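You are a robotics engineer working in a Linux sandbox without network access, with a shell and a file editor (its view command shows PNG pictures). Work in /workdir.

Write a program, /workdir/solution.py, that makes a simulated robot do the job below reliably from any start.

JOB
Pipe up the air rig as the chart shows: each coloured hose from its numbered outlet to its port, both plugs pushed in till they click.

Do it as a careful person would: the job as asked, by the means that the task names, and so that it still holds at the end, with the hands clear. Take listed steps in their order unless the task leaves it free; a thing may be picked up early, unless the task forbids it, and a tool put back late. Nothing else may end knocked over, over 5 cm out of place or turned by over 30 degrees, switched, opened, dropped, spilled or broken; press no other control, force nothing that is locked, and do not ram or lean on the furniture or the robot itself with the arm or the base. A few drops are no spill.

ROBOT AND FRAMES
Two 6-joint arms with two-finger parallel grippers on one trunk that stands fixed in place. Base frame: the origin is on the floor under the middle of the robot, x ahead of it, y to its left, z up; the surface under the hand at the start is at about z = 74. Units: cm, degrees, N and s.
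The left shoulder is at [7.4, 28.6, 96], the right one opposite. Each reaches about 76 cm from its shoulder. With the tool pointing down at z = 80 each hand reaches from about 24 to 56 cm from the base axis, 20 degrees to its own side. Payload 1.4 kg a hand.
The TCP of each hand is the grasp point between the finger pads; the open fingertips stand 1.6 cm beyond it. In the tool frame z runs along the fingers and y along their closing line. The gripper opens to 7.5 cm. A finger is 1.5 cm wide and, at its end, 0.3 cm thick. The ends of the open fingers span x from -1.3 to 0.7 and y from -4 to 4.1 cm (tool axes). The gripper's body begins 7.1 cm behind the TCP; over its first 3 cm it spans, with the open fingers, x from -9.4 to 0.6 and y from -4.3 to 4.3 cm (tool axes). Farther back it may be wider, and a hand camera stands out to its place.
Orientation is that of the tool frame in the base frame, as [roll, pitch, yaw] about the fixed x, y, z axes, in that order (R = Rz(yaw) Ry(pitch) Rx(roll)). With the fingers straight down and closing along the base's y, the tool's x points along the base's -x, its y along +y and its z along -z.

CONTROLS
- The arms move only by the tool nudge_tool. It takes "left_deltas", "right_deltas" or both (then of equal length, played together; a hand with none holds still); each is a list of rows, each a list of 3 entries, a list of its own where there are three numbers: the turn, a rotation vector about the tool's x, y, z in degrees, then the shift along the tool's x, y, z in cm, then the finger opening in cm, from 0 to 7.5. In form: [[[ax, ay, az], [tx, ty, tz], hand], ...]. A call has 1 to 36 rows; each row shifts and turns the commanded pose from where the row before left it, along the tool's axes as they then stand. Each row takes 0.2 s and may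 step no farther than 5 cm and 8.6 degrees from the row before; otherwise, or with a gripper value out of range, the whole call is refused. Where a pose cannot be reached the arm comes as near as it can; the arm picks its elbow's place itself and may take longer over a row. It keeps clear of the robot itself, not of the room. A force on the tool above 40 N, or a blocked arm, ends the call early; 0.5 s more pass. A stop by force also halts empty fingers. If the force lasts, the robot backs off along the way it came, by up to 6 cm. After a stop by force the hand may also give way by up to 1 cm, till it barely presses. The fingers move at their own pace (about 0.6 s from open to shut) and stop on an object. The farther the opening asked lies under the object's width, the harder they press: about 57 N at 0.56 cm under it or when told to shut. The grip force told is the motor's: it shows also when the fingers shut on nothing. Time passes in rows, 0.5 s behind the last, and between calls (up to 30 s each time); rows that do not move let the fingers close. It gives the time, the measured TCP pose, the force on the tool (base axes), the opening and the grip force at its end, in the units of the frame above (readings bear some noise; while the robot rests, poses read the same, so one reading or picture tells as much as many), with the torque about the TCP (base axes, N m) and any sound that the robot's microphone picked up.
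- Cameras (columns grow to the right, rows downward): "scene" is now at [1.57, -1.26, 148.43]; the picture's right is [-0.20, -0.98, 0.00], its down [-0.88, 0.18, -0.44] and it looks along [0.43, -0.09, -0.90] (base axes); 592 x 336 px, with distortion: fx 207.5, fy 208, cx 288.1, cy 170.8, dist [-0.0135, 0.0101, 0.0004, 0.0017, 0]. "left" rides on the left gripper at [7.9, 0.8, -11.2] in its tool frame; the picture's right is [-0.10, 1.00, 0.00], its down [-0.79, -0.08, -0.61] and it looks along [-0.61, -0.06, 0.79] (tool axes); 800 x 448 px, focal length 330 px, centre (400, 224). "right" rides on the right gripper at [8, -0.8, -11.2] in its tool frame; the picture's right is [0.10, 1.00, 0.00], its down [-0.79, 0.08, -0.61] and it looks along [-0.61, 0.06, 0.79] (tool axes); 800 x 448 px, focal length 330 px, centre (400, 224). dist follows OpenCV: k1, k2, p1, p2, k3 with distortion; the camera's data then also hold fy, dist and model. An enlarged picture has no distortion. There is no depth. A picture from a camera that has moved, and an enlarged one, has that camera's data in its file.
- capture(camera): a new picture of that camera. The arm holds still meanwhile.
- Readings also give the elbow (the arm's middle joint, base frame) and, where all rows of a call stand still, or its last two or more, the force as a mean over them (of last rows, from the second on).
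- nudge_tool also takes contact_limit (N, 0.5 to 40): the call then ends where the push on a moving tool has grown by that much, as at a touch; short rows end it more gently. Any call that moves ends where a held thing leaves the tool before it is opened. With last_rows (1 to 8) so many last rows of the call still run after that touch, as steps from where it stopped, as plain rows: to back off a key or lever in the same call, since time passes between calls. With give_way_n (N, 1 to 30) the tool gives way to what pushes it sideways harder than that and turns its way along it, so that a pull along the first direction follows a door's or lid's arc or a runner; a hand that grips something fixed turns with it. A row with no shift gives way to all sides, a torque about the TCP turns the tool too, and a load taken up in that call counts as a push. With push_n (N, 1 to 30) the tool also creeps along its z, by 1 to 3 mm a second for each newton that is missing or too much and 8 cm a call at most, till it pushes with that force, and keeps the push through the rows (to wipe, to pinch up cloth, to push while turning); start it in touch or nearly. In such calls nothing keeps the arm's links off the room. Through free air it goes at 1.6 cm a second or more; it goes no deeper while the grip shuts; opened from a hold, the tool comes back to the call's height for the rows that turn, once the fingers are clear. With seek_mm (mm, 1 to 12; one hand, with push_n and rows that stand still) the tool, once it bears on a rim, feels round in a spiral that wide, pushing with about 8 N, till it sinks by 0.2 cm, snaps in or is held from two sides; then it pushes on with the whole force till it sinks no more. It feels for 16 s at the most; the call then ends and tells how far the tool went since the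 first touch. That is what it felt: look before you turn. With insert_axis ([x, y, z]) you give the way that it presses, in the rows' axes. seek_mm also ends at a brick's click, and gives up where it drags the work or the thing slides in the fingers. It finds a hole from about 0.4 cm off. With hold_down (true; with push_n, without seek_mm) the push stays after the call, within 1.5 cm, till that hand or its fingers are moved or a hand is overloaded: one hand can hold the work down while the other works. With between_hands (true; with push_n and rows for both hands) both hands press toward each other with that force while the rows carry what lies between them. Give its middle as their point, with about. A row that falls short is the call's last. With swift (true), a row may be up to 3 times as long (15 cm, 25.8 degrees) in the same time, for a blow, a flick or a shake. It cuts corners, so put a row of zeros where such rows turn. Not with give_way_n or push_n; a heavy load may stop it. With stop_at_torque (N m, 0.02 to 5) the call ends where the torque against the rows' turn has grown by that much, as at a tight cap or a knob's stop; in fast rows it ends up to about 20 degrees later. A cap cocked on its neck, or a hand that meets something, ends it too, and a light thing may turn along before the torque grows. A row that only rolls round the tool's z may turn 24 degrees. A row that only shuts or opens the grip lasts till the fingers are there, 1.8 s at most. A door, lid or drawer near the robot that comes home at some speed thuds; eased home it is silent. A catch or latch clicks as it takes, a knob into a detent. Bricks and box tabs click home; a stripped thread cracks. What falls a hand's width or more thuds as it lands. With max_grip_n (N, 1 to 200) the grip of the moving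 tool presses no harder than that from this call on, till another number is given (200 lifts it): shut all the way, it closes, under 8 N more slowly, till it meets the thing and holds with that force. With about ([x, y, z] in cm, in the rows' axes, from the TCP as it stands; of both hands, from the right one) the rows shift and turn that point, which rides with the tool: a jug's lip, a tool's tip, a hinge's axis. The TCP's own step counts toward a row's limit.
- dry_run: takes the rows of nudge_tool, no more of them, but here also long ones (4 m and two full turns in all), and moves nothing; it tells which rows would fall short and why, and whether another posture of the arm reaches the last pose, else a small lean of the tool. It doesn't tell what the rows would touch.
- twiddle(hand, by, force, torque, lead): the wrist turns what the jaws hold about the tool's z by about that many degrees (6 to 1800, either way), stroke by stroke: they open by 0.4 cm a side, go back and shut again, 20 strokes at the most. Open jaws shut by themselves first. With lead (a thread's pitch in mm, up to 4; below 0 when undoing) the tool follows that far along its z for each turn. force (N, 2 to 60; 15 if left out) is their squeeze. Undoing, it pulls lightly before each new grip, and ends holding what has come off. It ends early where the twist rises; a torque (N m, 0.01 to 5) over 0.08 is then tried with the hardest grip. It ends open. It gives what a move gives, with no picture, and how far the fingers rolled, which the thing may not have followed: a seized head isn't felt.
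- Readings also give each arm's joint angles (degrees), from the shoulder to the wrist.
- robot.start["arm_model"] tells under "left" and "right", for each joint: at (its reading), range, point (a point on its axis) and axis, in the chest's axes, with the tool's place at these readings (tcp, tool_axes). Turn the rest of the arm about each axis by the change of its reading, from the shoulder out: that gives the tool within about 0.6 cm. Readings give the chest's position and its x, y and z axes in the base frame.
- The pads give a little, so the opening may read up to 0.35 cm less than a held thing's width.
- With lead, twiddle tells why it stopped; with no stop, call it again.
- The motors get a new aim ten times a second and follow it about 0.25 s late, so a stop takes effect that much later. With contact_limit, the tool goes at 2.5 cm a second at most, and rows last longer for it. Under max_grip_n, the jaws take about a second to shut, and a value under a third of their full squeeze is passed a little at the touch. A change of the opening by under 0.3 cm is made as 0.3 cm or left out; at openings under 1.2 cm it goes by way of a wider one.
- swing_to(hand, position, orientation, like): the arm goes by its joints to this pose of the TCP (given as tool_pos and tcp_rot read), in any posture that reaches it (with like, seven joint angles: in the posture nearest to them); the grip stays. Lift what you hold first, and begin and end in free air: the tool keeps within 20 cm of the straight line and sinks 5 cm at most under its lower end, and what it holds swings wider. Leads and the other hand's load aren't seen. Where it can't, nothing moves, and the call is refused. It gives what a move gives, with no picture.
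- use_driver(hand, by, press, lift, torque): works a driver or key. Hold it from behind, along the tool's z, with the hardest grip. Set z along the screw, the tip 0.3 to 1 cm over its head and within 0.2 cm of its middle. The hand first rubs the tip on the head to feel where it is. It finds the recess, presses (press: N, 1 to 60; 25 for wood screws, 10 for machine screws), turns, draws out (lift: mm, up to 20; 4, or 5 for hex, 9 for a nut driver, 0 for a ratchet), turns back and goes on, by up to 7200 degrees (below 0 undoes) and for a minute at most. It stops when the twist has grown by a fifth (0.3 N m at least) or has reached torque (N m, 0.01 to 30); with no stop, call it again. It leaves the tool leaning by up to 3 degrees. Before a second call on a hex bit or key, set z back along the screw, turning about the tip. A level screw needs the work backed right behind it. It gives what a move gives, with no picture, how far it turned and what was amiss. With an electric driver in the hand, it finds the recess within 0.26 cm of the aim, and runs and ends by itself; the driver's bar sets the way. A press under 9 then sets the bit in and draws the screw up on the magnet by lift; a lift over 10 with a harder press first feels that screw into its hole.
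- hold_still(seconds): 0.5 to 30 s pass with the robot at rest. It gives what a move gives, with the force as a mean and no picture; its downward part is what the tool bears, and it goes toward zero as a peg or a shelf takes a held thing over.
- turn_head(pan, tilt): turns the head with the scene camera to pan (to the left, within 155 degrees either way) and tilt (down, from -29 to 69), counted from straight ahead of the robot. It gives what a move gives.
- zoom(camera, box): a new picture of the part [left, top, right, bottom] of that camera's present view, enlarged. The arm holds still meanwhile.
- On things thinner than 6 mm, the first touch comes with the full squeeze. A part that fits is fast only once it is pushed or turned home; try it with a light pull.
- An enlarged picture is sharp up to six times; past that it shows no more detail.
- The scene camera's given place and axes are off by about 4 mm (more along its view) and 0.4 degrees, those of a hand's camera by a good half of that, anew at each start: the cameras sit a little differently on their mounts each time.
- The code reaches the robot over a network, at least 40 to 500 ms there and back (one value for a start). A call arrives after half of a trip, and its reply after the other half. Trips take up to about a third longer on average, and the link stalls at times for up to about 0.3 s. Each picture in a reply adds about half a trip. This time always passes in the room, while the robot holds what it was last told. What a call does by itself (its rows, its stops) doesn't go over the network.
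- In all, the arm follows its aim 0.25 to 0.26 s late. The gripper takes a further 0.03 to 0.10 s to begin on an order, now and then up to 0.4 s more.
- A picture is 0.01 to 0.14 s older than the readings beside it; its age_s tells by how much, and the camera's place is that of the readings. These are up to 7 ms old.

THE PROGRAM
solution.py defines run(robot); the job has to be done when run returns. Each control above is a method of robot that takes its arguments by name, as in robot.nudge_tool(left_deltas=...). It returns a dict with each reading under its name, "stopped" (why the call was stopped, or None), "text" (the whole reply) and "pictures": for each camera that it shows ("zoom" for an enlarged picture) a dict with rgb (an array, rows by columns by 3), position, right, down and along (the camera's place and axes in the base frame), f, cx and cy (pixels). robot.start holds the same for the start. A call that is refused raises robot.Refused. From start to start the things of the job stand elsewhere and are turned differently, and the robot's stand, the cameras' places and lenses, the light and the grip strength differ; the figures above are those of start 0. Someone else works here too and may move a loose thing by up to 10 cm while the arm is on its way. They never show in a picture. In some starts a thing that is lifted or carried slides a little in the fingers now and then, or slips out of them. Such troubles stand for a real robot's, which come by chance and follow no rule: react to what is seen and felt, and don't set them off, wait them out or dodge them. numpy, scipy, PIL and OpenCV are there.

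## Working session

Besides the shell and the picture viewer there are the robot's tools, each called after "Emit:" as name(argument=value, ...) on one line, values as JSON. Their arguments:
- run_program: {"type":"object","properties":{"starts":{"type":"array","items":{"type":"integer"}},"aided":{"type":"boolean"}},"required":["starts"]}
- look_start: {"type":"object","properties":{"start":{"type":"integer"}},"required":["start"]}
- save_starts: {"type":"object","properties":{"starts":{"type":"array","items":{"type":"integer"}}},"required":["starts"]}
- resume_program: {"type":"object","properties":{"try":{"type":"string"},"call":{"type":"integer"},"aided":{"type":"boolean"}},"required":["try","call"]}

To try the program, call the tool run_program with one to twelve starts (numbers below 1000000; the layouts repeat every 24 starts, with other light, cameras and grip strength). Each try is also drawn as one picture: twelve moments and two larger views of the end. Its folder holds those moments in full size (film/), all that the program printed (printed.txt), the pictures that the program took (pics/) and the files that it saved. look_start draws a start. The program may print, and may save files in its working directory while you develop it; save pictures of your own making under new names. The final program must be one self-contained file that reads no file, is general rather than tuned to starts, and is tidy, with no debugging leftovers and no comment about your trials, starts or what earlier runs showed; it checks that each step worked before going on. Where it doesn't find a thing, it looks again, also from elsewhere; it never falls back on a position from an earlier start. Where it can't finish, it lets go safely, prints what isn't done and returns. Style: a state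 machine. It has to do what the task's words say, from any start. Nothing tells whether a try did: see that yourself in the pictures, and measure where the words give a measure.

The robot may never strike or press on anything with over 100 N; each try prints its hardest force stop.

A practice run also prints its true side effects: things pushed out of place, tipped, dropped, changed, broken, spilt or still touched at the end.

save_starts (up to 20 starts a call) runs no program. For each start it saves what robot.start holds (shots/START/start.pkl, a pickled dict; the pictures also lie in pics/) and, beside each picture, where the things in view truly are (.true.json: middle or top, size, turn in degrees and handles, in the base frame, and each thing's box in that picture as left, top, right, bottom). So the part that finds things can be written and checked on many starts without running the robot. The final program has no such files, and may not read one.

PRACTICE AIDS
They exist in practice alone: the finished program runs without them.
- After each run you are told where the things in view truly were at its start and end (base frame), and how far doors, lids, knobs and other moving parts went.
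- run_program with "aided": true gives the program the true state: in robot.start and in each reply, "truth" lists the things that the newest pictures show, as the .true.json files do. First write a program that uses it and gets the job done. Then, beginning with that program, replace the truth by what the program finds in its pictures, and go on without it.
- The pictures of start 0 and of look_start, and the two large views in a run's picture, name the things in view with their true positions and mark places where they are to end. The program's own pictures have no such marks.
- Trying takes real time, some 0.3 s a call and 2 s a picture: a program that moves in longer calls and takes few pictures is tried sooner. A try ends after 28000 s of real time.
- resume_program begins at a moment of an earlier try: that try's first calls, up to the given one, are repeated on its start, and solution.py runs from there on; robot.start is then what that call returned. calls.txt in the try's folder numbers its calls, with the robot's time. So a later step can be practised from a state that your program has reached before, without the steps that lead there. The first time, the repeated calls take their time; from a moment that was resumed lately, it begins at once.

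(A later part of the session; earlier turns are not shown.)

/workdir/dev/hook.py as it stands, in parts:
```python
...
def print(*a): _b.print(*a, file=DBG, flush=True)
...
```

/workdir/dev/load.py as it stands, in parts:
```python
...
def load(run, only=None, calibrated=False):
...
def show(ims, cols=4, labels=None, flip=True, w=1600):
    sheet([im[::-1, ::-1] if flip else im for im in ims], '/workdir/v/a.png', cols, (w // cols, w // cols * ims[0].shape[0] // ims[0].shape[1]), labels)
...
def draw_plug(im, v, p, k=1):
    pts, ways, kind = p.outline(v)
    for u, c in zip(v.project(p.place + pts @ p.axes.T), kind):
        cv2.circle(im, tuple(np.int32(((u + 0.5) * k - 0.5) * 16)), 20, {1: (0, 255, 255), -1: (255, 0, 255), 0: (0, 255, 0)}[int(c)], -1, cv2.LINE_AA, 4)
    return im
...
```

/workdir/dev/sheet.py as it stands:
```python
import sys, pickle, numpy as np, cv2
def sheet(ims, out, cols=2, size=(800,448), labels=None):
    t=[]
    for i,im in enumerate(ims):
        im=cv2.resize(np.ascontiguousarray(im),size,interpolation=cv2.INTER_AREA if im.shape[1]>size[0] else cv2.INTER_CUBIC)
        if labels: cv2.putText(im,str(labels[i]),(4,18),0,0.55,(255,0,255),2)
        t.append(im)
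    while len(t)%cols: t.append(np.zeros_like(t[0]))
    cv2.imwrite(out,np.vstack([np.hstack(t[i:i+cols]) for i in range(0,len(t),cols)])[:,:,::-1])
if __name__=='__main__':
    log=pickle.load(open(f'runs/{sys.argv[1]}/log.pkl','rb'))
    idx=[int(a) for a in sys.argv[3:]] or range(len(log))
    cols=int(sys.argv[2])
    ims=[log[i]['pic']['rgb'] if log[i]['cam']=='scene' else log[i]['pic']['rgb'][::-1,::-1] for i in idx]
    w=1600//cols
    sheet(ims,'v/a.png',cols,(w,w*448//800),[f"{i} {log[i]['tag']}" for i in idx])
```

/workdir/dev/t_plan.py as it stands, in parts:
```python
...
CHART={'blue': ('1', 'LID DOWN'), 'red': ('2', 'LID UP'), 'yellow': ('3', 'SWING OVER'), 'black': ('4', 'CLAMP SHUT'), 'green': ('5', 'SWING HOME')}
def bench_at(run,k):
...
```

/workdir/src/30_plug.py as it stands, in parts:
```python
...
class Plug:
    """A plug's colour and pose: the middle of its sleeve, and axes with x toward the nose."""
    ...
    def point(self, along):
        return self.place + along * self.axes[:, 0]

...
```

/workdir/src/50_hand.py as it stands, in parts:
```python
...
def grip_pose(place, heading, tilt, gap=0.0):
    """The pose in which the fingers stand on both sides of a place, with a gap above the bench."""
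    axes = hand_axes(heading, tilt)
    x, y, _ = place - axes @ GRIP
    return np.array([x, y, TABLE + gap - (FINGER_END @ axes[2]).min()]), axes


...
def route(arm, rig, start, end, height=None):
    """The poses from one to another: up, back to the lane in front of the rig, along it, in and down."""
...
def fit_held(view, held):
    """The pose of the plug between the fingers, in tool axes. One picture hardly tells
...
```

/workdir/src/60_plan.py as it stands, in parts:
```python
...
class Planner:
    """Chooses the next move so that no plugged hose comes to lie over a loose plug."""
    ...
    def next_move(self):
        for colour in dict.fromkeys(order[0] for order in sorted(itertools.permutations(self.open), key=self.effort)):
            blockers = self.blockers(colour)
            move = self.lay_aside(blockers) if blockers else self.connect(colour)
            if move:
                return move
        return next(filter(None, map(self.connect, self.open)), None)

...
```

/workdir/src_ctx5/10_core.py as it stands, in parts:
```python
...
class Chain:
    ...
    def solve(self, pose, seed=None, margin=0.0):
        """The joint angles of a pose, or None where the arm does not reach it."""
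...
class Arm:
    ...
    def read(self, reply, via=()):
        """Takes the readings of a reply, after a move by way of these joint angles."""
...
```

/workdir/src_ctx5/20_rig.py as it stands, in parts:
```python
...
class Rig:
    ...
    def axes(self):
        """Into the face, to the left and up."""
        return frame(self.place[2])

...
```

Emit:
run_program(starts=[2,6,9,10,12,14,15,16], aided=true)

```text
start 2: the program ran to its end; ended at 1721 s after 785 calls; force stops 1, the hardest at 40 N; side effects: none; picture: runs/029_start2/film.png
truly, at the start (base frame, cm): blue air hose middle [32.2, 3.4, 74.3]; blue hose plug middle [44.0, 4.8, 74.6], turned -100.0 degrees; blue hose plug middle [42.7, -2.2, 74.6], turned -100.0 degrees; red air hose middle [31.3, -8.4, 74.3]; red hose plug middle [43.2, -7.9, 74.6], turned -106.0 degrees; red hose plug middle [41.3, -14.9, 74.6], turned -106.0 degrees; yellow air hose middle [52.7, 40.7, 74.3]; yellow hose plug middle [66.3, 39.5, 74.6], turned -110.0 degrees; yellow hose plug middle [63.8, 32.8, 74.6], turned -110.0 degrees; black air hose middle [33.4, 21.1, 74.3]; black hose plug middle [45.0, 24.2, 74.6], turned -92.0 degrees; black hose plug middle [44.7, 17.0, 74.6], turned -92.0 degrees; green air hose middle [31.3, -30.9, 74.3]; green hose plug middle [44.2, -26.5, 74.6], turned -86.0 degrees; green hose plug middle [44.7, -33.7, 74.6], turned -86.0 degrees
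truly, at the end (base frame, cm): blue air hose middle [36.8, 16.1, 75.9]; blue hose plug middle [47.4, 13.2, 77.6], turned -90.0 degrees; blue hose plug middle [47.4, 18.8, 77.6], turned -90.0 degrees; red air hose middle [38.0, 16.0, 76.2]; red hose plug middle [47.4, 9.4, 77.6], turned -90.0 degrees; red hose plug middle [47.4, 23.8, 77.6], turned -89.0 degrees; yellow air hose middle [37.3, -4.9, 76.2]; yellow hose plug middle [47.4, -14.8, 77.6], turned -90.0 degrees; yellow hose plug middle [47.4, 5.6, 77.6], turned -89.0 degrees; black air hose middle [36.2, -3.1, 75.9]; black hose plug middle [47.4, 1.8, 77.6], turned -90.0 degrees; black hose plug middle [47.4, -8.2, 77.6], turned -90.0 degrees; green air hose middle [36.4, -11.0, 76.3]; green hose plug middle [47.4, -19.8, 77.6], turned -90.0 degrees; green hose plug middle [47.4, -2.0, 77.6], turned -90.0 degrees
calls 785 t 1720.5 cpu 43.7 ll+.+++.WPl.+llW...+h+l+++ 10

start 6: the program ran to its end; ended at 1401 s after 674 calls; force stops 0; side effects: none; picture: runs/029_start6/film.png
truly, at the start (base frame, cm): blue air hose middle [34.6, 15.5, 74.3]; blue hose plug middle [46.3, 18.5, 74.6], turned -93.0 degrees; blue hose plug middle [45.6, 11.2, 74.6], turned -91.0 degrees; red air hose middle [35.7, -11.5, 74.3]; red hose plug middle [42.9, -2.0, 74.6], turned -55.0 degrees; red hose plug middle [47.1, -7.9, 74.6], turned -55.0 degrees; yellow air hose middle [48.2, 46.2, 74.3]; yellow hose plug middle [61.0, 41.3, 74.6], turned -126.0 degrees; yellow hose plug middle [56.7, 35.5, 74.6], turned -126.0 degrees; black air hose middle [33.1, 17.5, 74.4]; black hose plug middle [43.6, 21.8, 74.6], turned -84.0 degrees; black hose plug middle [45.1, 16.9, 74.6], turned -79.0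 degrees; green air hose middle [44.8, -24.3, 74.3]; green hose plug middle [58.3, -25.9, 74.6], turned -112.0 degrees; green hose plug middle [55.7, -32.6, 74.6], turned -112.0 degrees
truly, at the end (base frame, cm): blue air hose middle [41.2, 20.5, 75.8]; blue hose plug middle [52.4, 23.8, 77.6], turned -90.0 degrees; blue hose plug middle [52.4, 18.2, 77.6], turned -90.0 degrees; red air hose middle [43.0, 22.0, 76.3]; red hose plug middle [52.4, 14.4, 77.6], turned -90.0 degrees; red hose plug middle [52.4, 28.8, 77.6], turned -90.0 degrees; yellow air hose middle [43.7, -1.3, 77.5]; yellow hose plug middle [52.4, 10.6, 77.6], turned -89.0 degrees; yellow hose plug middle [52.4, -9.8, 77.6], turned -91.0 degrees; black air hose middle [45.4, -2.5, 75.8]; black hose plug middle [52.4, 6.8, 77.6], turned -90.0 degrees; black hose plug middle [52.4, -3.2, 77.6], turned -90.0 degrees; green air hose middle [41.1, -5.4, 77.1]; green hose plug middle [52.4, -14.8, 77.6], turned -90.0 degrees; green hose plug middle [52.4, 3.0, 77.6], turned -90.0 degrees
calls 674 t 1401.0 cpu 36.6 ll++.++l++..+l+l++ 10

start 9: the program ran to its end; ended at 1588 s after 759 calls; force stops 1, the hardest at 40 N; side effects: none; picture: runs/029_start9/film.png
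truly, at the start (base frame, cm): blue air hose middle [37.8, 1.1, 74.3]; blue hose plug middle [49.6, -0.4, 74.6], turned -115.0 degrees; blue hose plug middle [46.6, -6.9, 74.6], turned -115.0 degrees; red air hose middle [37.9, -21.2, 74.3]; red hose plug middle [47.3, -14.0, 74.6], turned -68.0 degrees; red hose plug middle [49.5, -19.7, 74.6], turned -65.0 degrees; yellow air hose middle [48.9, 23.0, 74.3]; yellow hose plug middle [58.9, 31.2, 74.6], turned -56.0 degrees; black air hose middle [34.3, 16.9, 74.3]; black hose plug middle [46.2, 16.4, 74.6], turned -110.0 degrees; black hose plug middle [43.7, 9.6, 74.6], turned -110.0 degrees; green air hose middle [33.4, -32.7, 74.4]; green hose plug middle [46.0, -29.9, 74.6], turned 107.0 degrees; green hose plug middle [45.3, -36.8, 74.8], turned 62.0 degrees
truly, at the end (base frame, cm): blue air hose middle [41.8, 11.8, 75.9]; blue hose plug middle [52.4, 8.2, 77.6], turned -91.0 degrees; blue hose plug middle [52.4, 13.8, 77.6], turned -90.0 degrees; red air hose middle [43.0, 11.5, 76.2]; red hose plug middle [52.4, 4.4, 77.6], turned -91.0 degrees; red hose plug middle [52.4, 18.8, 77.6], turned -89.0 degrees; yellow air hose middle [44.9, -11.8, 76.5]; yellow hose plug middle [52.4, 0.6, 77.6], turned 91.0 degrees; yellow hose plug middle [52.4, -19.7, 77.6], turned -102.0 degrees; black air hose middle [42.4, -8.7, 75.6]; black hose plug middle [52.4, -13.2, 77.6], turned -91.0 degrees; black hose plug middle [52.4, -3.2, 77.6], turned -90.0 degrees; green air hose middle [42.8, -14.2, 77.1]; green hose plug middle [52.4, -24.8, 77.6], turned 89.0 degrees; green hose plug middle [52.4, -7.0, 77.6], turned 90.0 degrees
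calls 759 t 1587.9 cpu 43.6 ll......Pl......++l+++Rl++++.+ 10

start 10: the program ran to its end; ended at 1516 s after 853 calls; force stops 0; side effects: none; picture: runs/029_start10/film.png
truly, at the start (base frame, cm): blue air hose middle [37.8, 5.6, 74.3]; blue hose plug middle [50.4, 5.6, 74.6], turned -125.0 degrees; blue hose plug middle [46.3, -0.3, 74.6], turned -125.0 degrees; red air hose middle [36.8, -5.4, 74.3]; red hose plug middle [48.6, -7.3, 74.6], turned -117.0 degrees; red hose plug middle [45.3, -13.7, 74.6], turned -117.0 degrees; yellow air hose middle [36.8, 21.2, 74.3]; yellow hose plug middle [50.4, 20.9, 74.6], turned -76.0 degrees; black air hose middle [30.1, 12.1, 74.4]; black hose plug middle [40.8, 16.3, 74.7], turned -84.0 degrees; black hose plug middle [42.1, 10.1, 74.6], turned -85.0 degrees; green air hose middle [43.2, -35.9, 74.3]; green hose plug middle [52.3, -25.7, 74.6], turned -57.0 degrees; green hose plug middle [56.3, -31.7, 74.6], turned -57.0 degrees
truly, at the end (base frame, cm): blue air hose middle [41.9, 16.7, 75.9]; blue hose plug middle [52.4, 13.2, 77.6], turned -91.0 degrees; blue hose plug middle [52.4, 18.8, 77.6], turned -90.0 degrees; red air hose middle [43.0, 16.4, 76.2]; red hose plug middle [52.4, 9.4, 77.6], turned -90.0 degrees; red hose plug middle [52.4, 23.8, 77.6], turned -90.0 degrees; yellow air hose middle [40.1, -4.5, 75.8]; yellow hose plug middle [52.4, 5.6, 77.6], turned -90.0 degrees; yellow hose plug middle [52.4, -14.8, 77.6], turned -90.0 degrees; black air hose middle [42.3, -3.3, 76.0]; black hose plug middle [52.4, -8.2, 77.6], turned -90.0 degrees; black hose plug middle [52.4, 1.8, 77.6], turned -89.0 degrees; green air hose middle [41.5, -11.0, 76.1]; green hose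 plug middle [52.4, -19.8, 77.6], turned -91.0 degrees; green hose plug middle [52.4, -2.0, 77.6], turned -90.0 degrees
calls 853 t 1516.4 cpu 49.1 llllll....WPl.+++++++.WPlW..+.++ 10

start 12: the program ran to its end; ended at 1025 s after 597 calls; force stops 0; side effects: none; picture: runs/029_start12/film.png
truly, at the start (base frame, cm): blue air hose middle [32.0, 13.1, 74.5]; blue hose plug middle [44.8, 15.5, 74.6], turned -99.0 degrees; blue hose plug middle [39.4, 1.8, 75.1], turned -131.0 degrees; red air hose middle [38.8, 6.4, 74.3]; red hose plug middle [50.3, 9.2, 74.6], turned -99.0 degrees; red hose plug middle [49.9, 1.1, 74.6], turned -96.0 degrees; yellow air hose middle [52.9, 49.5, 74.3]; yellow hose plug middle [66.5, 50.9, 74.6], turned -99.0 degrees; yellow hose plug middle [65.3, 43.8, 74.6], turned -99.0 degrees; black air hose middle [39.5, 23.0, 74.3]; black hose plug middle [50.9, 26.4, 74.6], turned -91.0 degrees; black hose plug middle [50.9, 19.2, 74.6], turned -91.0 degrees; green air hose middle [46.8, -16.6, 74.3]; green hose plug middle [60.3, -14.3, 74.6], turned -96.0 degrees; green hose plug middle [59.6, -21.5, 74.6], turned -96.0 degrees
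truly, at the end (base frame, cm): blue air hose middle [41.9, 27.0, 75.9]; blue hose plug middle [52.4, 23.2, 77.6], turned -90.0 degrees; blue hose plug middle [52.4, 28.8, 77.6], turned -90.0 degrees; red air hose middle [42.9, 26.6, 76.3]; red hose plug middle [52.4, 19.4, 77.6], turned -90.0 degrees; red hose plug middle [52.4, 33.8, 77.6], turned -90.0 degrees; yellow air hose middle [42.2, 5.3, 76.2]; yellow hose plug middle [52.4, -4.8, 77.6], turned -91.0 degrees; yellow hose plug middle [52.4, 15.6, 77.6], turned -90.0 degrees; black air hose middle [42.3, 6.7, 75.8]; black hose plug middle [52.4, 1.8, 77.6], turned -90.0 degrees; black hose plug middle [52.4, 11.8, 77.6], turned -90.0 degrees; green air hose middle [42.5, 1.4, 76.9]; green hose plug middle [52.4, 8.0, 77.6], turned -90.0 degrees; green hose plug middle [52.4, -9.8, 77.6], turned -91.0 degrees
calls 597 t 1025.4 cpu 32.7 ll++++++h++++ 10

start 14: the program ran to its end; ended at 1437 s after 859 calls; force stops 1, the hardest at 40 N; side effects: none; picture: runs/029_start14/film.png
truly, at the start (base frame, cm): blue air hose middle [32.3, 4.2, 74.3]; blue hose plug middle [44.2, 4.7, 74.6], turned -105.0 degrees; blue hose plug middle [42.3, -2.2, 74.6], turned -105.0 degrees; red air hose middle [28.0, -9.7, 74.3]; red hose plug middle [39.8, -7.5, 74.6], turned -97.0 degrees; red hose plug middle [38.9, -14.7, 74.6], turned -97.0 degrees; yellow air hose middle [43.0, 42.9, 74.3]; yellow hose plug middle [56.6, 42.2, 74.6], turned -108.0 degrees; yellow hose plug middle [54.4, 35.4, 74.6], turned -108.0 degrees; black air hose middle [33.7, 18.3, 74.3]; black hose plug middle [44.4, 23.6, 74.6], turned -81.0 degrees; black hose plug middle [45.5, 16.5, 74.6], turned -81.0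 degrees; green air hose middle [45.0, -22.9, 74.3]; green hose plug middle [59.2, -23.8, 74.7], turned -124.0 degrees; green hose plug middle [55.0, -29.6, 74.6], turned -125.0 degrees
truly, at the end (base frame, cm): blue air hose middle [36.8, 16.9, 76.0]; blue hose plug middle [47.4, 13.2, 77.6], turned -90.0 degrees; blue hose plug middle [47.4, 18.8, 77.6], turned -90.0 degrees; red air hose middle [37.9, 16.6, 76.3]; red hose plug middle [47.4, 9.4, 77.6], turned -90.0 degrees; red hose plug middle [47.4, 23.8, 77.6], turned -90.0 degrees; yellow air hose middle [37.3, -4.9, 76.2]; yellow hose plug middle [47.4, -14.8, 77.6], turned -90.0 degrees; yellow hose plug middle [47.4, 5.6, 77.6], turned -90.0 degrees; black air hose middle [37.3, -3.2, 75.8]; black hose plug middle [47.4, -8.2, 77.6], turned -91.0 degrees; black hose plug middle [47.4, 1.8, 77.6], turned -90.0 degrees; green air hose middle [35.8, -13.0, 75.9]; green hose plug middle [47.4, -2.0, 77.6], turned -91.0 degrees; green hose plug middle [47.4, -19.8, 77.6], turned -90.0 degrees
calls 859 t 1437.2 cpu 43.1 ll.+++++++l+h+hhhhhW.+T+ 10

start 15: the program ran to its end; ended at 1340 s after 678 calls; force stops 1, the hardest at 40 N; side effects: none; picture: runs/029_start15/film.png
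truly, at the start (base frame, cm): blue air hose middle [34.6, 12.1, 74.3]; blue hose plug middle [45.8, 16.1, 74.6], turned -88.0 degrees; blue hose plug middle [46.1, 8.9, 74.6], turned -88.0 degrees; red air hose middle [36.9, 1.1, 74.3]; red hose plug middle [48.0, 5.5, 74.6], turned -86.0 degrees; red hose plug middle [48.5, -1.7, 74.6], turned -86.0 degrees; yellow air hose middle [58.6, 43.7, 74.3]; yellow hose plug middle [72.2, 42.1, 74.6], turned -112.0 degrees; yellow hose plug middle [69.5, 35.4, 74.6], turned -112.0 degrees; black air hose middle [35.2, 26.8, 74.3]; black hose plug middle [46.3, 31.3, 74.6], turned -85.0 degrees; black hose plug middle [46.9, 24.1, 74.6], turned -85.0 degrees; green air hose middle [34.7, -16.2, 74.3]; green hose plug middle [46.2, -8.9, 74.6], turned -73.0 degrees; green hose plug middle [48.4, -15.7, 74.6], turned -73.0 degrees
truly, at the end (base frame, cm): blue air hose middle [41.9, 27.0, 76.1]; blue hose plug middle [52.4, 23.2, 77.6], turned -90.0 degrees; blue hose plug middle [52.4, 28.8, 77.6], turned -90.0 degrees; red air hose middle [42.9, 26.6, 76.3]; red hose plug middle [52.4, 19.4, 77.6], turned -90.0 degrees; red hose plug middle [52.4, 33.8, 77.6], turned -90.0 degrees; yellow air hose middle [41.3, 6.5, 77.2]; yellow hose plug middle [52.4, -4.8, 77.6], turned -90.0 degrees; yellow hose plug middle [52.4, 15.6, 77.6], turned -89.0 degrees; black air hose middle [42.3, 6.6, 75.9]; black hose plug middle [52.4, 1.8, 77.6], turned -90.0 degrees; black hose plug middle [52.4, 11.8, 77.6], turned -90.0 degrees; green air hose middle [41.4, -0.9, 76.5]; green hose plug middle [52.4, -9.8, 77.6], turned -90.0 degrees; green hose plug middle [52.4, 8.0, 77.6], turned -90.0 degrees
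calls 678 t 1340.0 cpu 39.3 ll+++++.+Rh+.WPl+++ 10

start 16: the program ran to its end; ended at 1446 s after 754 calls; force stops 0; side effects: none; picture: runs/029_start16/film.png
truly, at the start (base frame, cm): blue air hose middle [35.2, 12.2, 74.3]; blue hose plug middle [46.7, 15.3, 74.6], turned -92.0 degrees; blue hose plug middle [46.4, 8.1, 74.6], turned -92.0 degrees; red air hose middle [38.4, -3.9, 74.3]; red hose plug middle [49.5, 0.5, 74.6], turned -86.0 degrees; red hose plug middle [50.0, -6.7, 74.6], turned -86.0 degrees; yellow air hose middle [60.5, 51.8, 74.3]; yellow hose plug middle [73.6, 48.0, 74.6], turned -122.0 degrees; yellow hose plug middle [69.9, 41.8, 74.6], turned -122.0 degrees; black air hose middle [38.2, 25.6, 74.3]; black hose plug middle [48.3, 31.9, 74.6], turned -75.0 degrees; black hose plug middle [50.1, 25.0, 74.6], turned -75.0 degrees; green air hose middle [44.9, -23.0, 74.3]; green hose plug middle [57.3, -17.3, 74.6], turned -80.0 degrees; green hose plug middle [58.5, -24.4, 74.6], turned -80.0 degrees
truly, at the end (base frame, cm): blue air hose middle [41.8, 26.0, 75.9]; blue hose plug middle [52.4, 23.2, 77.6], turned -90.0 degrees; blue hose plug middle [52.4, 28.8, 77.6], turned -89.0 degrees; red air hose middle [43.0, 26.0, 76.3]; red hose plug middle [52.4, 19.4, 77.6], turned -90.0 degrees; red hose plug middle [52.4, 33.8, 77.6], turned -90.0 degrees; yellow air hose middle [42.2, 5.2, 76.1]; yellow hose plug middle [52.4, -4.8, 77.6], turned -90.0 degrees; yellow hose plug middle [52.4, 15.6, 77.6], turned -89.0 degrees; black air hose middle [41.3, 6.8, 75.8]; black hose plug middle [52.4, 11.8, 77.6], turned -90.0 degrees; black hose plug middle [52.4, 1.8, 77.6], turned -90.0 degrees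; green air hose middle [42.3, 0.2, 76.6]; green hose plug middle [52.4, 8.0, 77.6], turned -90.0 degrees; green hose plug middle [52.4, -9.8, 77.6], turned -91.0 degrees
calls 754 t 1446.1 cpu 41.8 ll++++l+l......Pl+Rh.++++ 10
```

```bash
cd /workdir && cut -c1-150 runs/029_start9/dbg.txt | sed -n '1,/#4 /p' | head -62; echo ...;  cut -c1-150 runs/029_start9/dbg.txt | sed -n '/#9 /,/#13 /p' | head -40
```

```text
rig [53.45  0.21 -0.22] 2 [array([ 0.14, -0.06, -0.04, -0.14, -0.1 , -0.09]), array([ 0.18, -0.04,  0.07, -0.14, -0.  ,  0.2 ])]
chart 36 {'blue': ('1', 'LID DOWN'), 'red': ('2', 'LID UP'), 'yellow': ('3', 'SWING OVER'), 'black': ('4', 'CLAMP SHUT'), 'green': ('5', 'SWING HOME')
#0 call 53 t 97 n=10 cpu 0.1 left black [45.45 15.81] h-21 t30 o3.0  -> (array([45., 29.]), -15)
  settled 0.38 [-0.02 -0.05  0.37]
#1 call 88 t 169 n=10 cpu 0.1 left black r0.7 [41.65 11.69] h-40 t30 o3.0  -> (array([37., 22.]), -30)
  settled 0.04 [-0.04  0.02 -0.01]
#2 call 122 t 239 n=10 cpu 0.0 left blue [49.33 -0.32] h-26 t39 o3.0  -> 1
  settled 0.41 [ 0.1  -0.07  0.39]
  held [-0.1  -0.02  1.11] pitch 8.2 score 0.33 hole [ 0.06 -0.03] tip [-2.33  0.02  0.24]
    poke 0 [-0.02 -0.02  0.14] lead [-0.13  0.33]
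    F 12 [-0.04 -0.01  0.15] [-0.5  0.4  0.5] STOP     -> [-0.13 -0.    0.12]
  held [-0.22 -0.02  1.22] pitch 12.9 score 0.37 hole [0.05 0.03] tip [-1.61  0.01  0.32]
    poke 1 [ 0.17 -0.03  0.27] lead [-0.1   0.32]
    F 12 [ 0.42 -0.1   0.39] [-11.2  -0.3   4.7]      -> [0.13 0.03 0.26]
  held [ 0.09 -0.03  1.04] pitch 0.9 score 0.40 hole [0.04 0.06] tip [-1.97 -0.   -0.73]
    poke 2 [-0.25  0.05 -0.27] lead [-0.07  0.18]
    F 12 [-0.3   0.06 -0.28] [-0.8  0.1  0.6] STOP     -> [-0.35  0.06 -0.31]
  held [-0.1  -0.03  1.32] pitch 2.8 score 0.36 hole [0.04 0.02] tip [-1.69  0.02  0.69]
    poke 3 [ 0.05 -0.07  0.52] lead [-0.13  0.58]
    F 12 [ 0.27 -0.12  0.62] [-11.   -0.8   6.3]      -> [0.03 0.02 0.47]
  held [-0.16 -0.02  1.41] pitch 3.3 score 0.41 hole [0.04 0.  ] tip [-1.59  0.03 -0.05]
    poke 4 [0.18 0.15 0.05] lead [-0.06  0.38]
    F 12 [0.39 0.04 0.14] [-14.1   1.8   2.7]      -> [0.13 0.18 0.03]
  held [-0.19 -0.06  1.4 ] pitch 3.8 score 0.39 hole [0.02 0.02] tip [-1.58  0.03 -0.07]
    poke 5 [0.21 0.13 0.13] lead [-0.21  0.26]
    F 12 [0.45 0.04 0.25] [-15.    4.2   3.2]      -> [0.16 0.2  0.09]
  held [-0.2  -0.05  1.37] pitch 5.5 score 0.37 hole [0.05 0.03] tip [-1.51 -0.34  0.18]
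    poke 6 [ 0.2  -0.17  0.15] lead [-0.13  0.26]
    F 12 [ 0.15 -0.15  0.14] [-0.4  1.1 -0.7] STOP     -> [ 0.1  -0.16  0.1 ]
  held [-0.07 -0.04  1.2 ] pitch 5.5 score 0.37 hole [0.05 0.03] tip [-0.09 -0.15  0.17]
  > put_back 173
#3 call 196 t 406 n=10 cpu 0.0 left blue [49.18 -0.37] h-27 t39 o3.0  -> 1
  settled 0.44 [ 0.18 -0.08  0.4 ]
  held [-0.1  -0.04  1.11] pitch 8.6 score 0.36 hole [ 0.03 -0.03] tip [-2.4  -0.03  0.33]
    poke 0 [ 0.1  -0.03  0.15] lead [-0.08  0.27]
    F 12 [ 0.06 -0.02  0.16] [-1.   0.4  0.1] STOP     -> [0.   0.   0.14]
  held [-0.16 -0.05  1.11] pitch 10.3 score 0.38 hole [0.03 0.04] tip [-1.56  0.1   0.16]
    poke 1 [ 0.14 -0.03  0.21] lead [-0.04  0.25]
    F 12 [ 0.38 -0.06  0.29] [-10.4  -2.2   4.5]      -> [0.11 0.07 0.17]
  held [ 0.23 -0.01  0.89] pitch 0.7 score 0.39 hole [0.04 0.06] tip [-2.09  0.09 -0.6 ]
    poke 2 [-0.31  0.13 -0.34] lead [-0.01  0.17]
    F 12 [-0.35  0.15 -0.34] [-0.7  0.4  0.2] STOP     -> [-0.41  0.16 -0.35]
  held [-0.07 -0.05  1.31] pitch 2.4 score 0.39 hole [ 0.03 -0.  ] tip [-1.55  0.05  0.68]
    poke 3 [ 0.15 -0.05  0.67] lead [-0.14  0.64]
    F 12 [ 0.38 -0.02  0.78] [-12.5  -1.    6.8]      -> [0.12 0.09 0.63]
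  held [-0.06 -0.05  1.29] pitch 3.3 score 0.39 hole [0.04 0.02] tip [-1.63 -0.01 -0.17]
    poke 4 [ 0.13  0.02 -0.1 ] lead [-0.09  0.3 ]
    F 12 [ 0.13  0.02 -0.05] [ 0.  -0.3  0.2] STOP     -> [ 0.05  0.04 -0.09]
  held [-0.06 -0.05  1.3 ] pitch 3.0 score 0.42 hole [0.04 0.  ] tip [-1.73  0.14  0.05]
    poke 5 [0.14 0.19 0.16] lead [-0.11  0.32]
    F 12 [0.36 0.08 0.28] [-18.5   5.8   4.6]      -> [0.07 0.25 0.11]
  held [-0.02 -0.05  1.27] pitch 2.3 score 0.41 hole [ 0.03 -0.  ] tip [-1.68 -0.13 -0.05]
    poke 6 [ 0.33 -0.04  0.23] lead [-0.1   0.29]
    F 12 [ 1.14 -0.02  0.34] [-9.8 -1.9  2.8]      -> [0.91 0.06 0.21]
    F 21 [ 1.97 -0.09  0.44] [-30.6   5.8   0.1]  SNAP    -> [1.53 0.13 0.19]
    -> [ 1.34 -0.14  0.17]
    F 12 [ 1.71 -0.07  0.29] [-20.6   4.    2.7]      -> [1.48 0.06 0.18]
The blue plug has clicked into 1
#4 call 273 t 578 n=9 cpu 0.0 left blue [45.16 -5.2 ] h-31 t30 o3.0  -> LID DOWN
...
#9 call 478 t 1008 n=5 cpu 0.1 right black [42.52 24.88] h53 t39 o2.7  -> CLAMP SHUT
Trouble: a pose is out of reach
  > recover 481
#10 call 502 t 1053 n=5 cpu 0.1 left black [42.58 25.33] h53 t30 o1.8  -> (array([39., 20.]), 60)
  settled 0.63 [ 0.14 -0.01  0.61]
#11 call 534 t 1115 n=5 cpu 0.0 right black [38.79 19.26] h62 t30 o3.0  -> CLAMP SHUT
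  settled 0.50 [-0.14 -0.01  0.48]
  held [-0.01  0.04  1.11] pitch -1.0 score 0.39 hole [-0.02 -0.08] tip [-2.35  0.05  0.03]
    poke 0 [ 0.29 -0.01  0.19] lead [0.   0.11]
    F 12 [1.1  0.02 0.36] [-21.1  -3.8   1.1]      -> [ 0.89 -0.07  0.18]
    F 21 [ 1.94 -0.08  0.52] [-31.1  -4.6   1. ]  SNAP    -> [ 1.47 -0.22  0.18]
    -> [1.31 0.17 0.13]
    F 12 [ 1.67 -0.01  0.31] [-23.3  -3.5   1.6]      -> [ 1.43 -0.11  0.16]
The black plug has clicked into CLAMP SHUT
#12 call 577 t 1205 n=4 cpu 0.1 left yellow [57.37 31.35] h21 t30 o3.0  -> 3
  settled 0.27 [-0.05 -0.01  0.26]
  held [-0.46 -0.01  1.38] pitch 1.6 score 0.45 hole [0.02 0.1 ] tip [-1.9   0.16 -0.2 ]
    poke 0 [0.32 0.01 0.18] lead [-0.21  0.29]
    F 12 [ 1.18 -0.05  0.25] [-10.7   0.9   1.2]      -> [0.99 0.05 0.13]
    F 21 [ 2.08 -0.03  0.35] [-32.9   9.6   0.2]  SNAP    -> [1.64 0.2  0.16]
    -> [ 1.33 -0.16  0.12]
    F 12 [ 1.82 -0.04  0.26] [-16.8   2.5   1.2]      -> [1.56 0.15 0.17]
The yellow plug has clicked into 3
#13 call 619 t 1293 n=3 cpu 0.0 right yellow r0.6 [41.19 13.25] h78 t30 o1.4  -> SWING OVER
```

```bash
cd /workdir && cat > dev/t_pokes.py <<'E'
import re,sys,numpy as np,collections
S=collections.defaultdict(list)
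for run in sys.argv[1:]:
    for blk in open(f'/workdir/runs/{run}/dbg.txt').read().split('\n#')[1:]:
        m=re.match(r'(\d+) .* (left|right) (\w+)( r\S+)? \[.* t(\d+) .*-> (\w.*)',blk)
        if not m or 'poke' not in blk: continue
        n=blk.count('poke'); ok='clicked' in blk; w=blk.count('> withdraw')
        S[m[5]].append((n,ok))
        if n>2 or not ok or w:
            h=re.findall(r'held \[(.*?)\] pitch (\S+) score (\S+)',blk)
            print(run,m[1],m[2],m[3],m[4] or '',m[5],m[6],'pokes',n,'W',w,ok,'settled z',re.search(r'settled .*\[(.*)\]',blk)[1].split()[2],'| held',h[0][0],'pitch',' '.join(x[1] for x in h))
for t,v in S.items(): print(t,len(v),collections.Counter(n for n,ok in v),'fail',sum(not ok for n,ok in v))
E
python dev/t_pokes.py $(ls runs | grep -E '^02[679]') | grep -v "027_start1 \|027_start8"
```

```text
026_start0 8 left black  30 4 pokes 3 W 1 True settled z 0.2 | held -0.26 -0.09  1.26 pitch 1.5 0.0 0.3
026_start0 13 right green  30 5 pokes 3 W 0 True settled z 0.22 | held -0.26  0.    1.25 pitch -0.6 0.4 0.4
026_start5 0 left black  30 4 pokes 3 W 1 True settled z 0.3 | held -0.11  0.01  1.17 pitch 1.2 2.7 1.0
026_start5 10 left yellow  39 3 pokes 3 W 0 True settled z 0.16 | held  0.06 -0.05  1.03 pitch 1.0 0.4 1.4
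027_start11 11 right yellow  30 SWING OVER pokes 7 W 0 True settled z 0.57 | held -0.29  0.05  1.25 pitch -9.2 -11.8 -11.8 -12.0 -12.4 -12.4 -12.2
027_start4 11 right yellow  30 SWING OVER pokes 3 W 0 True settled z 0.31 | held -0.48  0.02  1.38 pitch -3.2 -2.9 -3.3
027_start9 2 left blue  39 1 pokes 7 W 0 False settled z 0.37 | held -0.01 -0.04  1.06 pitch 4.7 6.3 6.9 10.1 -1.0 1.7 2.4 2.4
027_start9 3 left blue  39 1 pokes 3 W 1 True settled z 0.39 | held  0.04 -0.03  1.01 pitch 3.9 2.8 2.1
027_start9 9 left yellow  39 3 pokes 3 W 0 True settled z 0.32 | held -0.31 -0.06  1.36 pitch 7.1 0.7 1.2
029_start10 6 left blue  39 1 pokes 5 W 1 False settled z 0.25 | held -0.24 -0.03  1.25 pitch 7.4 11.7 0.8 2.4 3.1
029_start10 14 right yellow  35 SWING OVER pokes 2 W 1 False settled z 0.69 | held -0.66  0.05  1.59 pitch -2.2 -2.0
029_start10 15 right yellow  35 SWING OVER pokes 3 W 1 True settled z 0.75 | held 0.18 0.04 0.94 pitch -2.2 -3.1 -2.8
029_start14 18 right green  30 5 pokes 2 W 1 True settled z 0.21 | held -0.68  0.04  1.49 pitch 0.5 -4.1
029_start15 11 left yellow  30 SWING OVER pokes 2 W 1 False settled z 0.28 | held -0.36 -0.04  1.33 pitch 0.2 1.4
029_start16 9 left black  30 CLAMP SHUT pokes 7 W 0 False settled z 0.21 | held -0.29 -0.06  1.25 pitch -9.5 -9.5 -12.4 -9.7 -11.3 -13.5 -9.7 -9.7
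029_start2 6 left black  30 4 pokes 2 W 1 False settled z 0.22 | held -0.21 -0.08  1.22 pitch 1.4 2.6
029_start2 10 right black  r0.3 30 CLAMP SHUT pokes 4 W 1 True settled z 0.39 | held -0.12  0.04  1.12 pitch -7.4 -8.3 -10.1 -11.7
029_start6 9 left yellow  39 3 pokes 3 W 0 True settled z 0.3 | held  0.11 -0.07  0.98 pitch 1.4 0.5 0.7
029_start9 2 left blue  39 1 pokes 7 W 0 False settled z 0.39 | held -0.1  -0.02  1.11 pitch 8.2 12.9 0.9 2.8 3.3 3.8 5.5 5.5
029_start9 3 left blue  39 1 pokes 7 W 0 True settled z 0.4 | held -0.1  -0.04  1.11 pitch 8.6 10.3 0.7 2.4 3.3 3.0 2.3
30 165 Counter({1: 129, 2: 27, 3: 4, 7: 4, 4: 1}) fail 9
39 15 Counter({3: 4, 1: 4, 2: 3, 7: 3, 5: 1}) fail 3
35 9 Counter({1: 6, 2: 2, 3: 1}) fail 1
```

```bash
cd /workdir/dev && cat t_tip.py; cut -c1-150 ../runs/029_start16/dbg.txt | sed -n '/#8 /,/#12 /p' | grep -v "F 12"
```

```text
from load import *
d=pickle.load(open(f'/workdir/runs/{sys.argv[1]}/log.pkl','rb'))
arms={s:Arm(Fake(d['start']),s) for s in SIDES}
a,b=int(sys.argv[2]),int(sys.argv[3])
for p in d['plays']:
    if a<=p['n']<=b:
        A=arms[p['side']]; A.offset,A.base=p['offset'],p['base']; pl,tool=A.links(p['q'])[:2]
        tip=None if p['hole'] is None or not p['held'] else pl+tool@(p['held'][0]+TIP*p['held'][1][:,0])-p['hole']
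        print(p['n'],p['side'][0],p['tag'][:5],'dq',p['q']-p['q0'],'c-q',None if p['cmd'] is None else p['cmd']-p['q'],'tip',tip,p.get('force',''))
#8 call 370 t 694 n=5 cpu 0.2 left black r0.4 [37.4  27.77] h103 t10 o2.1  -> (array([40., 35.]), 60)
  settled 0.12 [-0.05  0.02  0.11]
#9 call 403 t 756 n=5 cpu 0.0 left black [39.99 30.3 ] h89 t30 o2.9  -> CLAMP SHUT
  settled 0.28 [0.17 0.07 0.21]
  held [-0.29 -0.06  1.25] pitch -9.5 score 0.30 hole [0.02 0.1 ] tip [-2.15  0.11 -0.68]
    poke 0 [0.98 0.13 0.76] lead [-0.13  0.34]
  held [-0.03  0.    0.92] pitch -9.5 score 0.28 hole [0.05 0.08] tip [-1.53 -0.14 -0.64]
    poke 1 [ 0.59 -0.25 -0.16] lead [-0.25 -0.28]
  held [ 0.22 -0.09  0.53] pitch -12.4 score 0.30 hole [0.02 0.08] tip [-1.57  0.01 -0.4 ]
    poke 2 [ 0.18  0.09 -0.22] lead [-0.01  0.01]
  held [-0.13  0.05  0.86] pitch -9.7 score 0.27 hole [0.06 0.06] tip [-1.01  0.1   0.34]
    poke 3 [0.64 0.01 0.63] lead [-0.09  0.36]
  held [ 0.51 -0.    0.15] pitch -11.3 score 0.30 hole [0.06 0.09] tip [-2.02 -0.2  -0.62]
    poke 4 [-0.26 -0.07 -0.7 ] lead [-0.1   0.06]
  held [0.32 0.02 0.4 ] pitch -13.5 score 0.28 hole [0.06 0.06] tip [-1.74  0.27  0.38]
    poke 5 [0.   0.34 0.4 ] lead [-0.03  0.69]
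  held [-0.12  0.05  0.82] pitch -9.7 score 0.27 hole [0.04 0.1 ] tip [-1.12 -0.1   0.28]
    poke 6 [ 0.6  -0.03  0.54] lead [-0.17  0.42]
  held [0.25 0.07 0.33] pitch -9.7 score 0.27 hole [0.04 0.1 ] tip [0.09 0.27 0.67]
  > put_back 451
#10 call 475 t 912 n=5 cpu 0.0 left black r0.6 [39.96 28.97] h92 t30 o2.8  -> CLAMP SHUT
  settled 0.08 [0.02 0.08 0.  ]
  held [ 0.07 -0.03  0.97] pitch -6.8 score 0.38 hole [0.03 0.09] tip [-2.49  0.02 -0.29]
    poke 0 [0.29 0.01 0.23] lead [-0.09  0.43]
    F 21 [2.07 0.13 0.39] [-30.    8.7   0. ]  SNAP    -> [1.71 0.23 0.14]
    -> [ 1.41 -0.23  0.08]
The black plug has clicked into CLAMP SHUT
#11 call 518 t 997 n=4 cpu 0.7 left yellow [57.06 50.15] h-26 t15 o2.5 HOSE -> (array([32.75, 54.24]), -25)
Trouble: a pose is out of reach
  > recover 519
#12 call 540 t 1036 n=4 cpu 0.8 left yellow [55.   51.03] h-22 t15 o2.5 HOSE -> (array([30.65, 55.07]), -21)
```

```bash
cd /workdir/dev && cat > t_zoom.py <<'E'
from load import *
ims=[];labs=[]
for a in sys.argv[1:]:
    run,k,js=a.split(':')
    arms,views=load(run,lambda i,l:l['tag']=='align' and l['k']==int(k)+1,True)
    for j in map(int,js.split(',')):
        v=views[j]; c,p,A=v.log['held']; h=fit_held(v,Plug(c,p,A)); pl,tool=v.tool
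        w=Plug(c,pl+tool@h.place,tool@h.axes)
        t=min((t for t in v.log['truth'] if t['name']==c+' hose plug'),key=lambda t:np.linalg.norm(t['centre']-w.place))
        print(a,j,'est',w.point(0.6),'pitch %.1f'%np.degrees(np.arcsin(w.axes[2,0])),'true',t['centre'],t['yaw'],t['tilt'],'rig',v.log['rig'])
        ims.append(draw_plug(v.rgb.copy(),v,w)[:,150:650]); labs.append(f'{run[4:]} {k} {j}')
show(ims,4,labs)
E
python t_zoom.py 029_start16:9:0,2 029_start9:2:0,2 029_start2:6:1 029_start10:14:1 029_start15:11:1 029_start14:18:0
```

```text
029_start16:9:0,2 0 est [49.1   2.28 77.26] pitch -6.9 true [48.0, 1.9, 77.5] -82.0 78 rig [53.58 16.03  0.37]
029_start16:9:0,2 2 est [49.68  2.2  77.36] pitch -3.3 true [49.4, 1.8, 77.3] -88.0 85 rig [53.58 16.03  0.37]
029_start9:2:0,2 0 est [48.75  7.94 77.41] pitch 8.3 true [48.9, 8.3, 77.1] -91.0 90 rig [53.45  0.21 -0.22]
029_start9:2:0,2 2 est [49.13  7.87 77.41] pitch -12.4 true [49.4, 8.2, 77.1] -90.0 77 rig [53.45  0.21 -0.22]
029_start2:6:1 1 est [43.7   1.23 77.8 ] pitch 1.0 true [44.4, 1.8, 77.6] -89.0 88 rig [47.85  5.08 -0.7 ]
029_start10:14:1 1 est [ 50.29 -14.25  77.28] pitch 0.1 true [49.4, -14.9, 77.4] -88.0 87 rig [54.    6.14  0.39]
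029_start15:11:1 1 est [48.67 -5.04 77.81] pitch 0.8 true [49.3, -4.8, 77.5] -89.0 89 rig [52.79 15.38 -0.12]
029_start14:18:0 0 est [44.05 -1.86 77.27] pitch -0.1 true [44.4, -2.2, 77.2] -90.0 90 rig [48.07  5.84  0.25]
```

View /workdir/v/a.png

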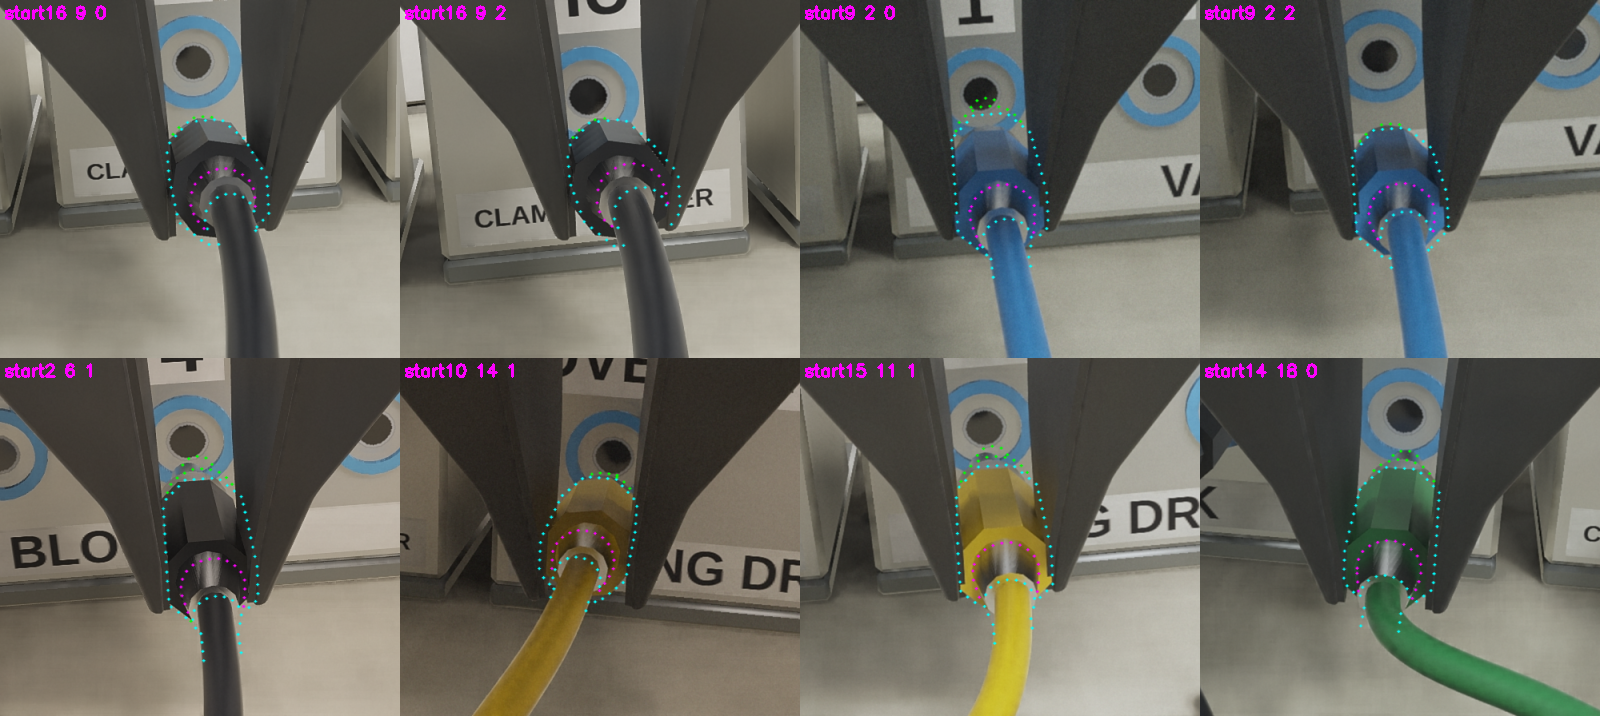

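```bash
cd /workdir/dev && cat > t_dbg.py <<'E'
from t_plan import *
import traceback
rig,b,filled,views=bench_at('029_start16',11)
m=Planner(rig,b,CHART,filled,[]).next_move(); arm=m.arm; G=m.grasp
for gap in (0,2,5.5,9):
    p=grip_pose(G.place,G.heading,G.tilt,gap); print(gap,arm.chain.solve((p[0]-arm.base,p[1])))
arm.q=views[-1].log['qs'][arm.side]
for p in route(arm,rig,arm.pose,grip_pose(G.place,G.heading,G.tilt,5.5)): print(p[0],arm.chain.solve((p[0]-arm.base,p[1])))
E
python t_dbg.py; cd ..; for a in "2 6 7" "10 14 16" "15 11 12" "14 18 19"; do set -- $a; echo "== $1"; cut -c1-130 runs/029_start$1/dbg.txt | sed -n "/#$2 /,/#$3 /p" | grep -v "^  settled" | head -24; done
```

```text
0 [-22.13  76.6   32.23  61.07  78.84 -47.39]
2 [-22.13  75.77  29.36  64.78  78.84 -47.39]
5.5 None
9 None
[45.35 50.43 88.  ] [-27.44  37.6   76.69  56.69  77.96 -52.74]
[54.51 49.74 88.  ] [-22.13  66.97  23.13  79.8   78.84 -47.39]
[56.36 50.5  81.1 ] None
== 2
#6 call 301 t 652 n=6 cpu 0.0 left black [40.15 26.68] h-12 t30 o3.0  -> 4
  TEXT 313 take_plug nudge_tool [] stopped in row 1 (left hand): the force on the tool passed its limit at 40 N (the readings are 
  held [-0.21 -0.08  1.22] pitch 1.4 score 0.32 hole [0.03 0.07] tip [-2.2   0.02 -0.06]
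    poke 0 [-0.17  0.02  0.03] lead [-0.2   0.19]
    F 12 [-0.2  -0.04  0.05] [-0.3 -1.3 -0.5] STOP     -> [-0.26 -0.03 -0.  ]
  held [-0.33 -0.12  1.39] pitch 2.6 score 0.34 hole [-0.    0.08] tip [-1.68 -0.1   0.21]
    poke 1 [ 0.28 -0.08  0.33] lead [-0.22  0.29]
    F 12 [0.97 0.02 0.36] [-11.5   0.5   4.9]      -> [0.83 0.07 0.32]
    F 21 [1.48 0.29 0.53] [-31.1  10.4   0.9]      -> [1.03 0.13 0.3 ]
    F 23 [1.57 0.3  0.53] [-32.   10.1   3. ]      -> [1.06 0.11 0.28]
    F 25 [1.19 0.01 0.38] [ 0.9 -2.7  0.3] STOP     -> [1.02 0.07 0.3 ]
  > withdraw 334
  > put_back 335
#7 call 359 t 782 n=6 cpu 0.1 left black [39.42 26.13] h-32 t30 o2.3  -> 4
== 10
#14 call 631 t 1106 n=3 cpu 0.0 right yellow [36.36 22.49] h90 t35 o3.0  -> SWING OVER
  held [-0.66  0.05  1.59] pitch -2.2 score 0.36 hole [ 0.06 -0.08] tip [-1.57 -0.11 -0.2 ]
    poke 0 [0.33 0.03 0.39] lead [0.03 0.27]
    F 12 [0.61 0.14 0.52] [-23.5  -4.    6. ]      -> [0.28 0.01 0.36]
  held [-0.6   0.04  1.5 ] pitch -2.0 score 0.35 hole [ 0.05 -0.1 ] tip [-1.42 -0.01 -0.16]
    poke 1 [ 0.49 -0.01  0.2 ] lead [0.   0.01]
    F 12 [1.18 0.14 0.39] [-18.9  -3.7   0.9]      -> [0.9  0.02 0.24]
    F 21 [1.5  0.15 0.48] [-32.1  -4.5   1. ]      -> [ 0.96 -0.06  0.23]
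    F 23 [1.6  0.17 0.52] [-33.2  -4.    0.5]      -> [ 1.01 -0.05  0.26]
    F 25 [1.15 0.01 0.35] [-3.8 -1.7  0.7] STOP     -> [ 1.01 -0.05  0.22]
  > withdraw 664
  > put_back 665
#15 call 689 t 1212 n=3 cpu 0.0 right yellow [36.13 22.51] h92 t35 o3.0  -> SWING OVER
  held [0.18 0.04 0.94] pitch -2.2 score 0.43 hole [ 0.06 -0.1 ] tip [-2.71 -0.09 -0.18]
    poke 0 [0.27 0.04 0.4 ] lead [0.06 0.29]
    F 12 [1.27 0.1  0.33] [-17.1  -2.5   0.1]      -> [ 0.96 -0.01  0.22]
    F 21 [1.73 0.17 0.42] [-33.5  -4.8  -0.2]      -> [ 1.18 -0.02  0.21]
    F 23 [1.82 0.2  0.43] [-35.8  -3.9   0.5]      -> [ 1.21 -0.05  0.18]
    F 25 [1.93 0.12 0.46] [-38.   -4.1   0.8]      -> [ 1.24 -0.07  0.18]
  > withdraw 714
  held [0.14 0.05 1.03] pitch -3.1 score 0.45 hole [ 0.06 -0.08] tip [-1.72 -0.    0.08]
    poke 1 [0.34 0.07 0.39] lead [0.06 0.29]
    F 12 [0.6  0.15 0.48] [-20.1  -3.    4.8]      -> [0.28 0.02 0.34]
  held [0.2  0.03 0.92] pitch -2.8 score 0.44 hole [ 0.06 -0.08] tip [-1.65 -0.03 -0.23]
== 15
#11 call 489 t 961 n=3 cpu 0.0 left yellow [44.63 42.56] h49 t30 o3.0  -> SWING OVER
  held [-0.36 -0.04  1.33] pitch 0.2 score 0.47 hole [-0.04  0.26] tip [-1.92  0.34 -0.71]
    poke 0 [ 0.25 -0.02  0.29] lead [-0.38  0.55]
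    F 12 [0.6  0.1  0.49] [  0.5 -12.    1.2]      -> [0.39 0.16 0.33]
  held [-0.28 -0.03  1.23] pitch 1.4 score 0.46 hole [0.   0.23] tip [-1.65 -0.06  0.06]
    poke 1 [ 0.43 -0.09  0.24] lead [-0.36  0.4 ]
    F 12 [ 0.93 -0.06  0.32] [0. 0. 1.] STOP     -> [ 0.86 -0.05  0.26]
    F 21 [1.69 0.34 0.41] [-33.4  13.1  -0.1]      -> [1.28 0.2  0.27]
  TEXT 515 seat nudge_tool [] stopped in row 10 (left hand): the force on the tool passed its limit at 40 N (the readings are from
    F 23 [1.35 0.15 0.32] [ 0.3 -0.9  0.5] STOP     -> [1.24 0.15 0.25]
    F 25 [1.4  0.02 0.37] [ 3.6 -6.1  0.9] STOP     -> [1.25 0.13 0.25]
  > withdraw 520
  > put_back 521
#12 call 544 t 1076 n=3 cpu 0.0 left yellow [44.64 42.2 ] h57 t30 o3.0  -> SWING OVER
== 14
#18 call 764 t 1267 n=1 cpu 0.0 right green [ 37.24 -12.85] h72 t30 o2.9  -> 5
  held [-0.68  0.04  1.49] pitch 0.5 score 0.29 hole [0.12 0.01] tip [-1.62 -0.16 -0.3 ]
    poke 0 [ 0.16 -0.01  0.22] lead [0.13 0.41]
    F 12 [0.81 0.04 0.44] [-8.7  1.7  0.8]      -> [ 0.76 -0.    0.42]
    F 21 [ 1.37 -0.09  0.55] [-30.3  -6.9   3.3]      -> [ 0.93 -0.23  0.38]
    F 23 [ 1.43 -0.08  0.56] [-31.6  -9.    1.9]      -> [ 0.97 -0.24  0.39]
    F 25 [ 1.5  -0.07  0.59] [-36.3 -12.8   1.9]      -> [ 0.97 -0.19  0.37]
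  > withdraw 789
  held [-0.59  0.04  1.48] pitch -4.1 score 0.27 hole [0.11 0.03] tip [-1.84  0.01 -0.  ]
    poke 1 [0.19 0.   0.18] lead [0.13 0.41]
    F 12 [0.96 0.06 0.33] [-7.2  1.7  0.2]      -> [ 0.81 -0.07  0.23]
    F 21 [ 1.49 -0.04  0.37] [-29.8  -9.1   2.2]      -> [ 1.13 -0.18  0.22]
    F 23 [ 1.93 -0.09  0.4 ] [-29.9  -8.3   0.6]  SNAP    -> [ 1.51 -0.23  0.18]
    -> [1.27 0.14 0.19]
    F 12 [1.63 0.04 0.24] [-21.7  -8.6   1.6]      -> [ 1.43 -0.09  0.18]
The green plug has clicked into 5
  > retake 822
    F 21 [1.64 0.03 0.17] [-1.1  1.1 -0.3] STOP     -> [ 1.49 -0.02  0.06]
    -> [1.44 0.04 0.05]
    F 12 [ 1.83 -0.03  0.2 ] [-21.8  -2.6   1.1]      -> [ 1.52 -0.12  0.07]
The green plug has clicked into SWING HOME
All hoses are plugged in.
```

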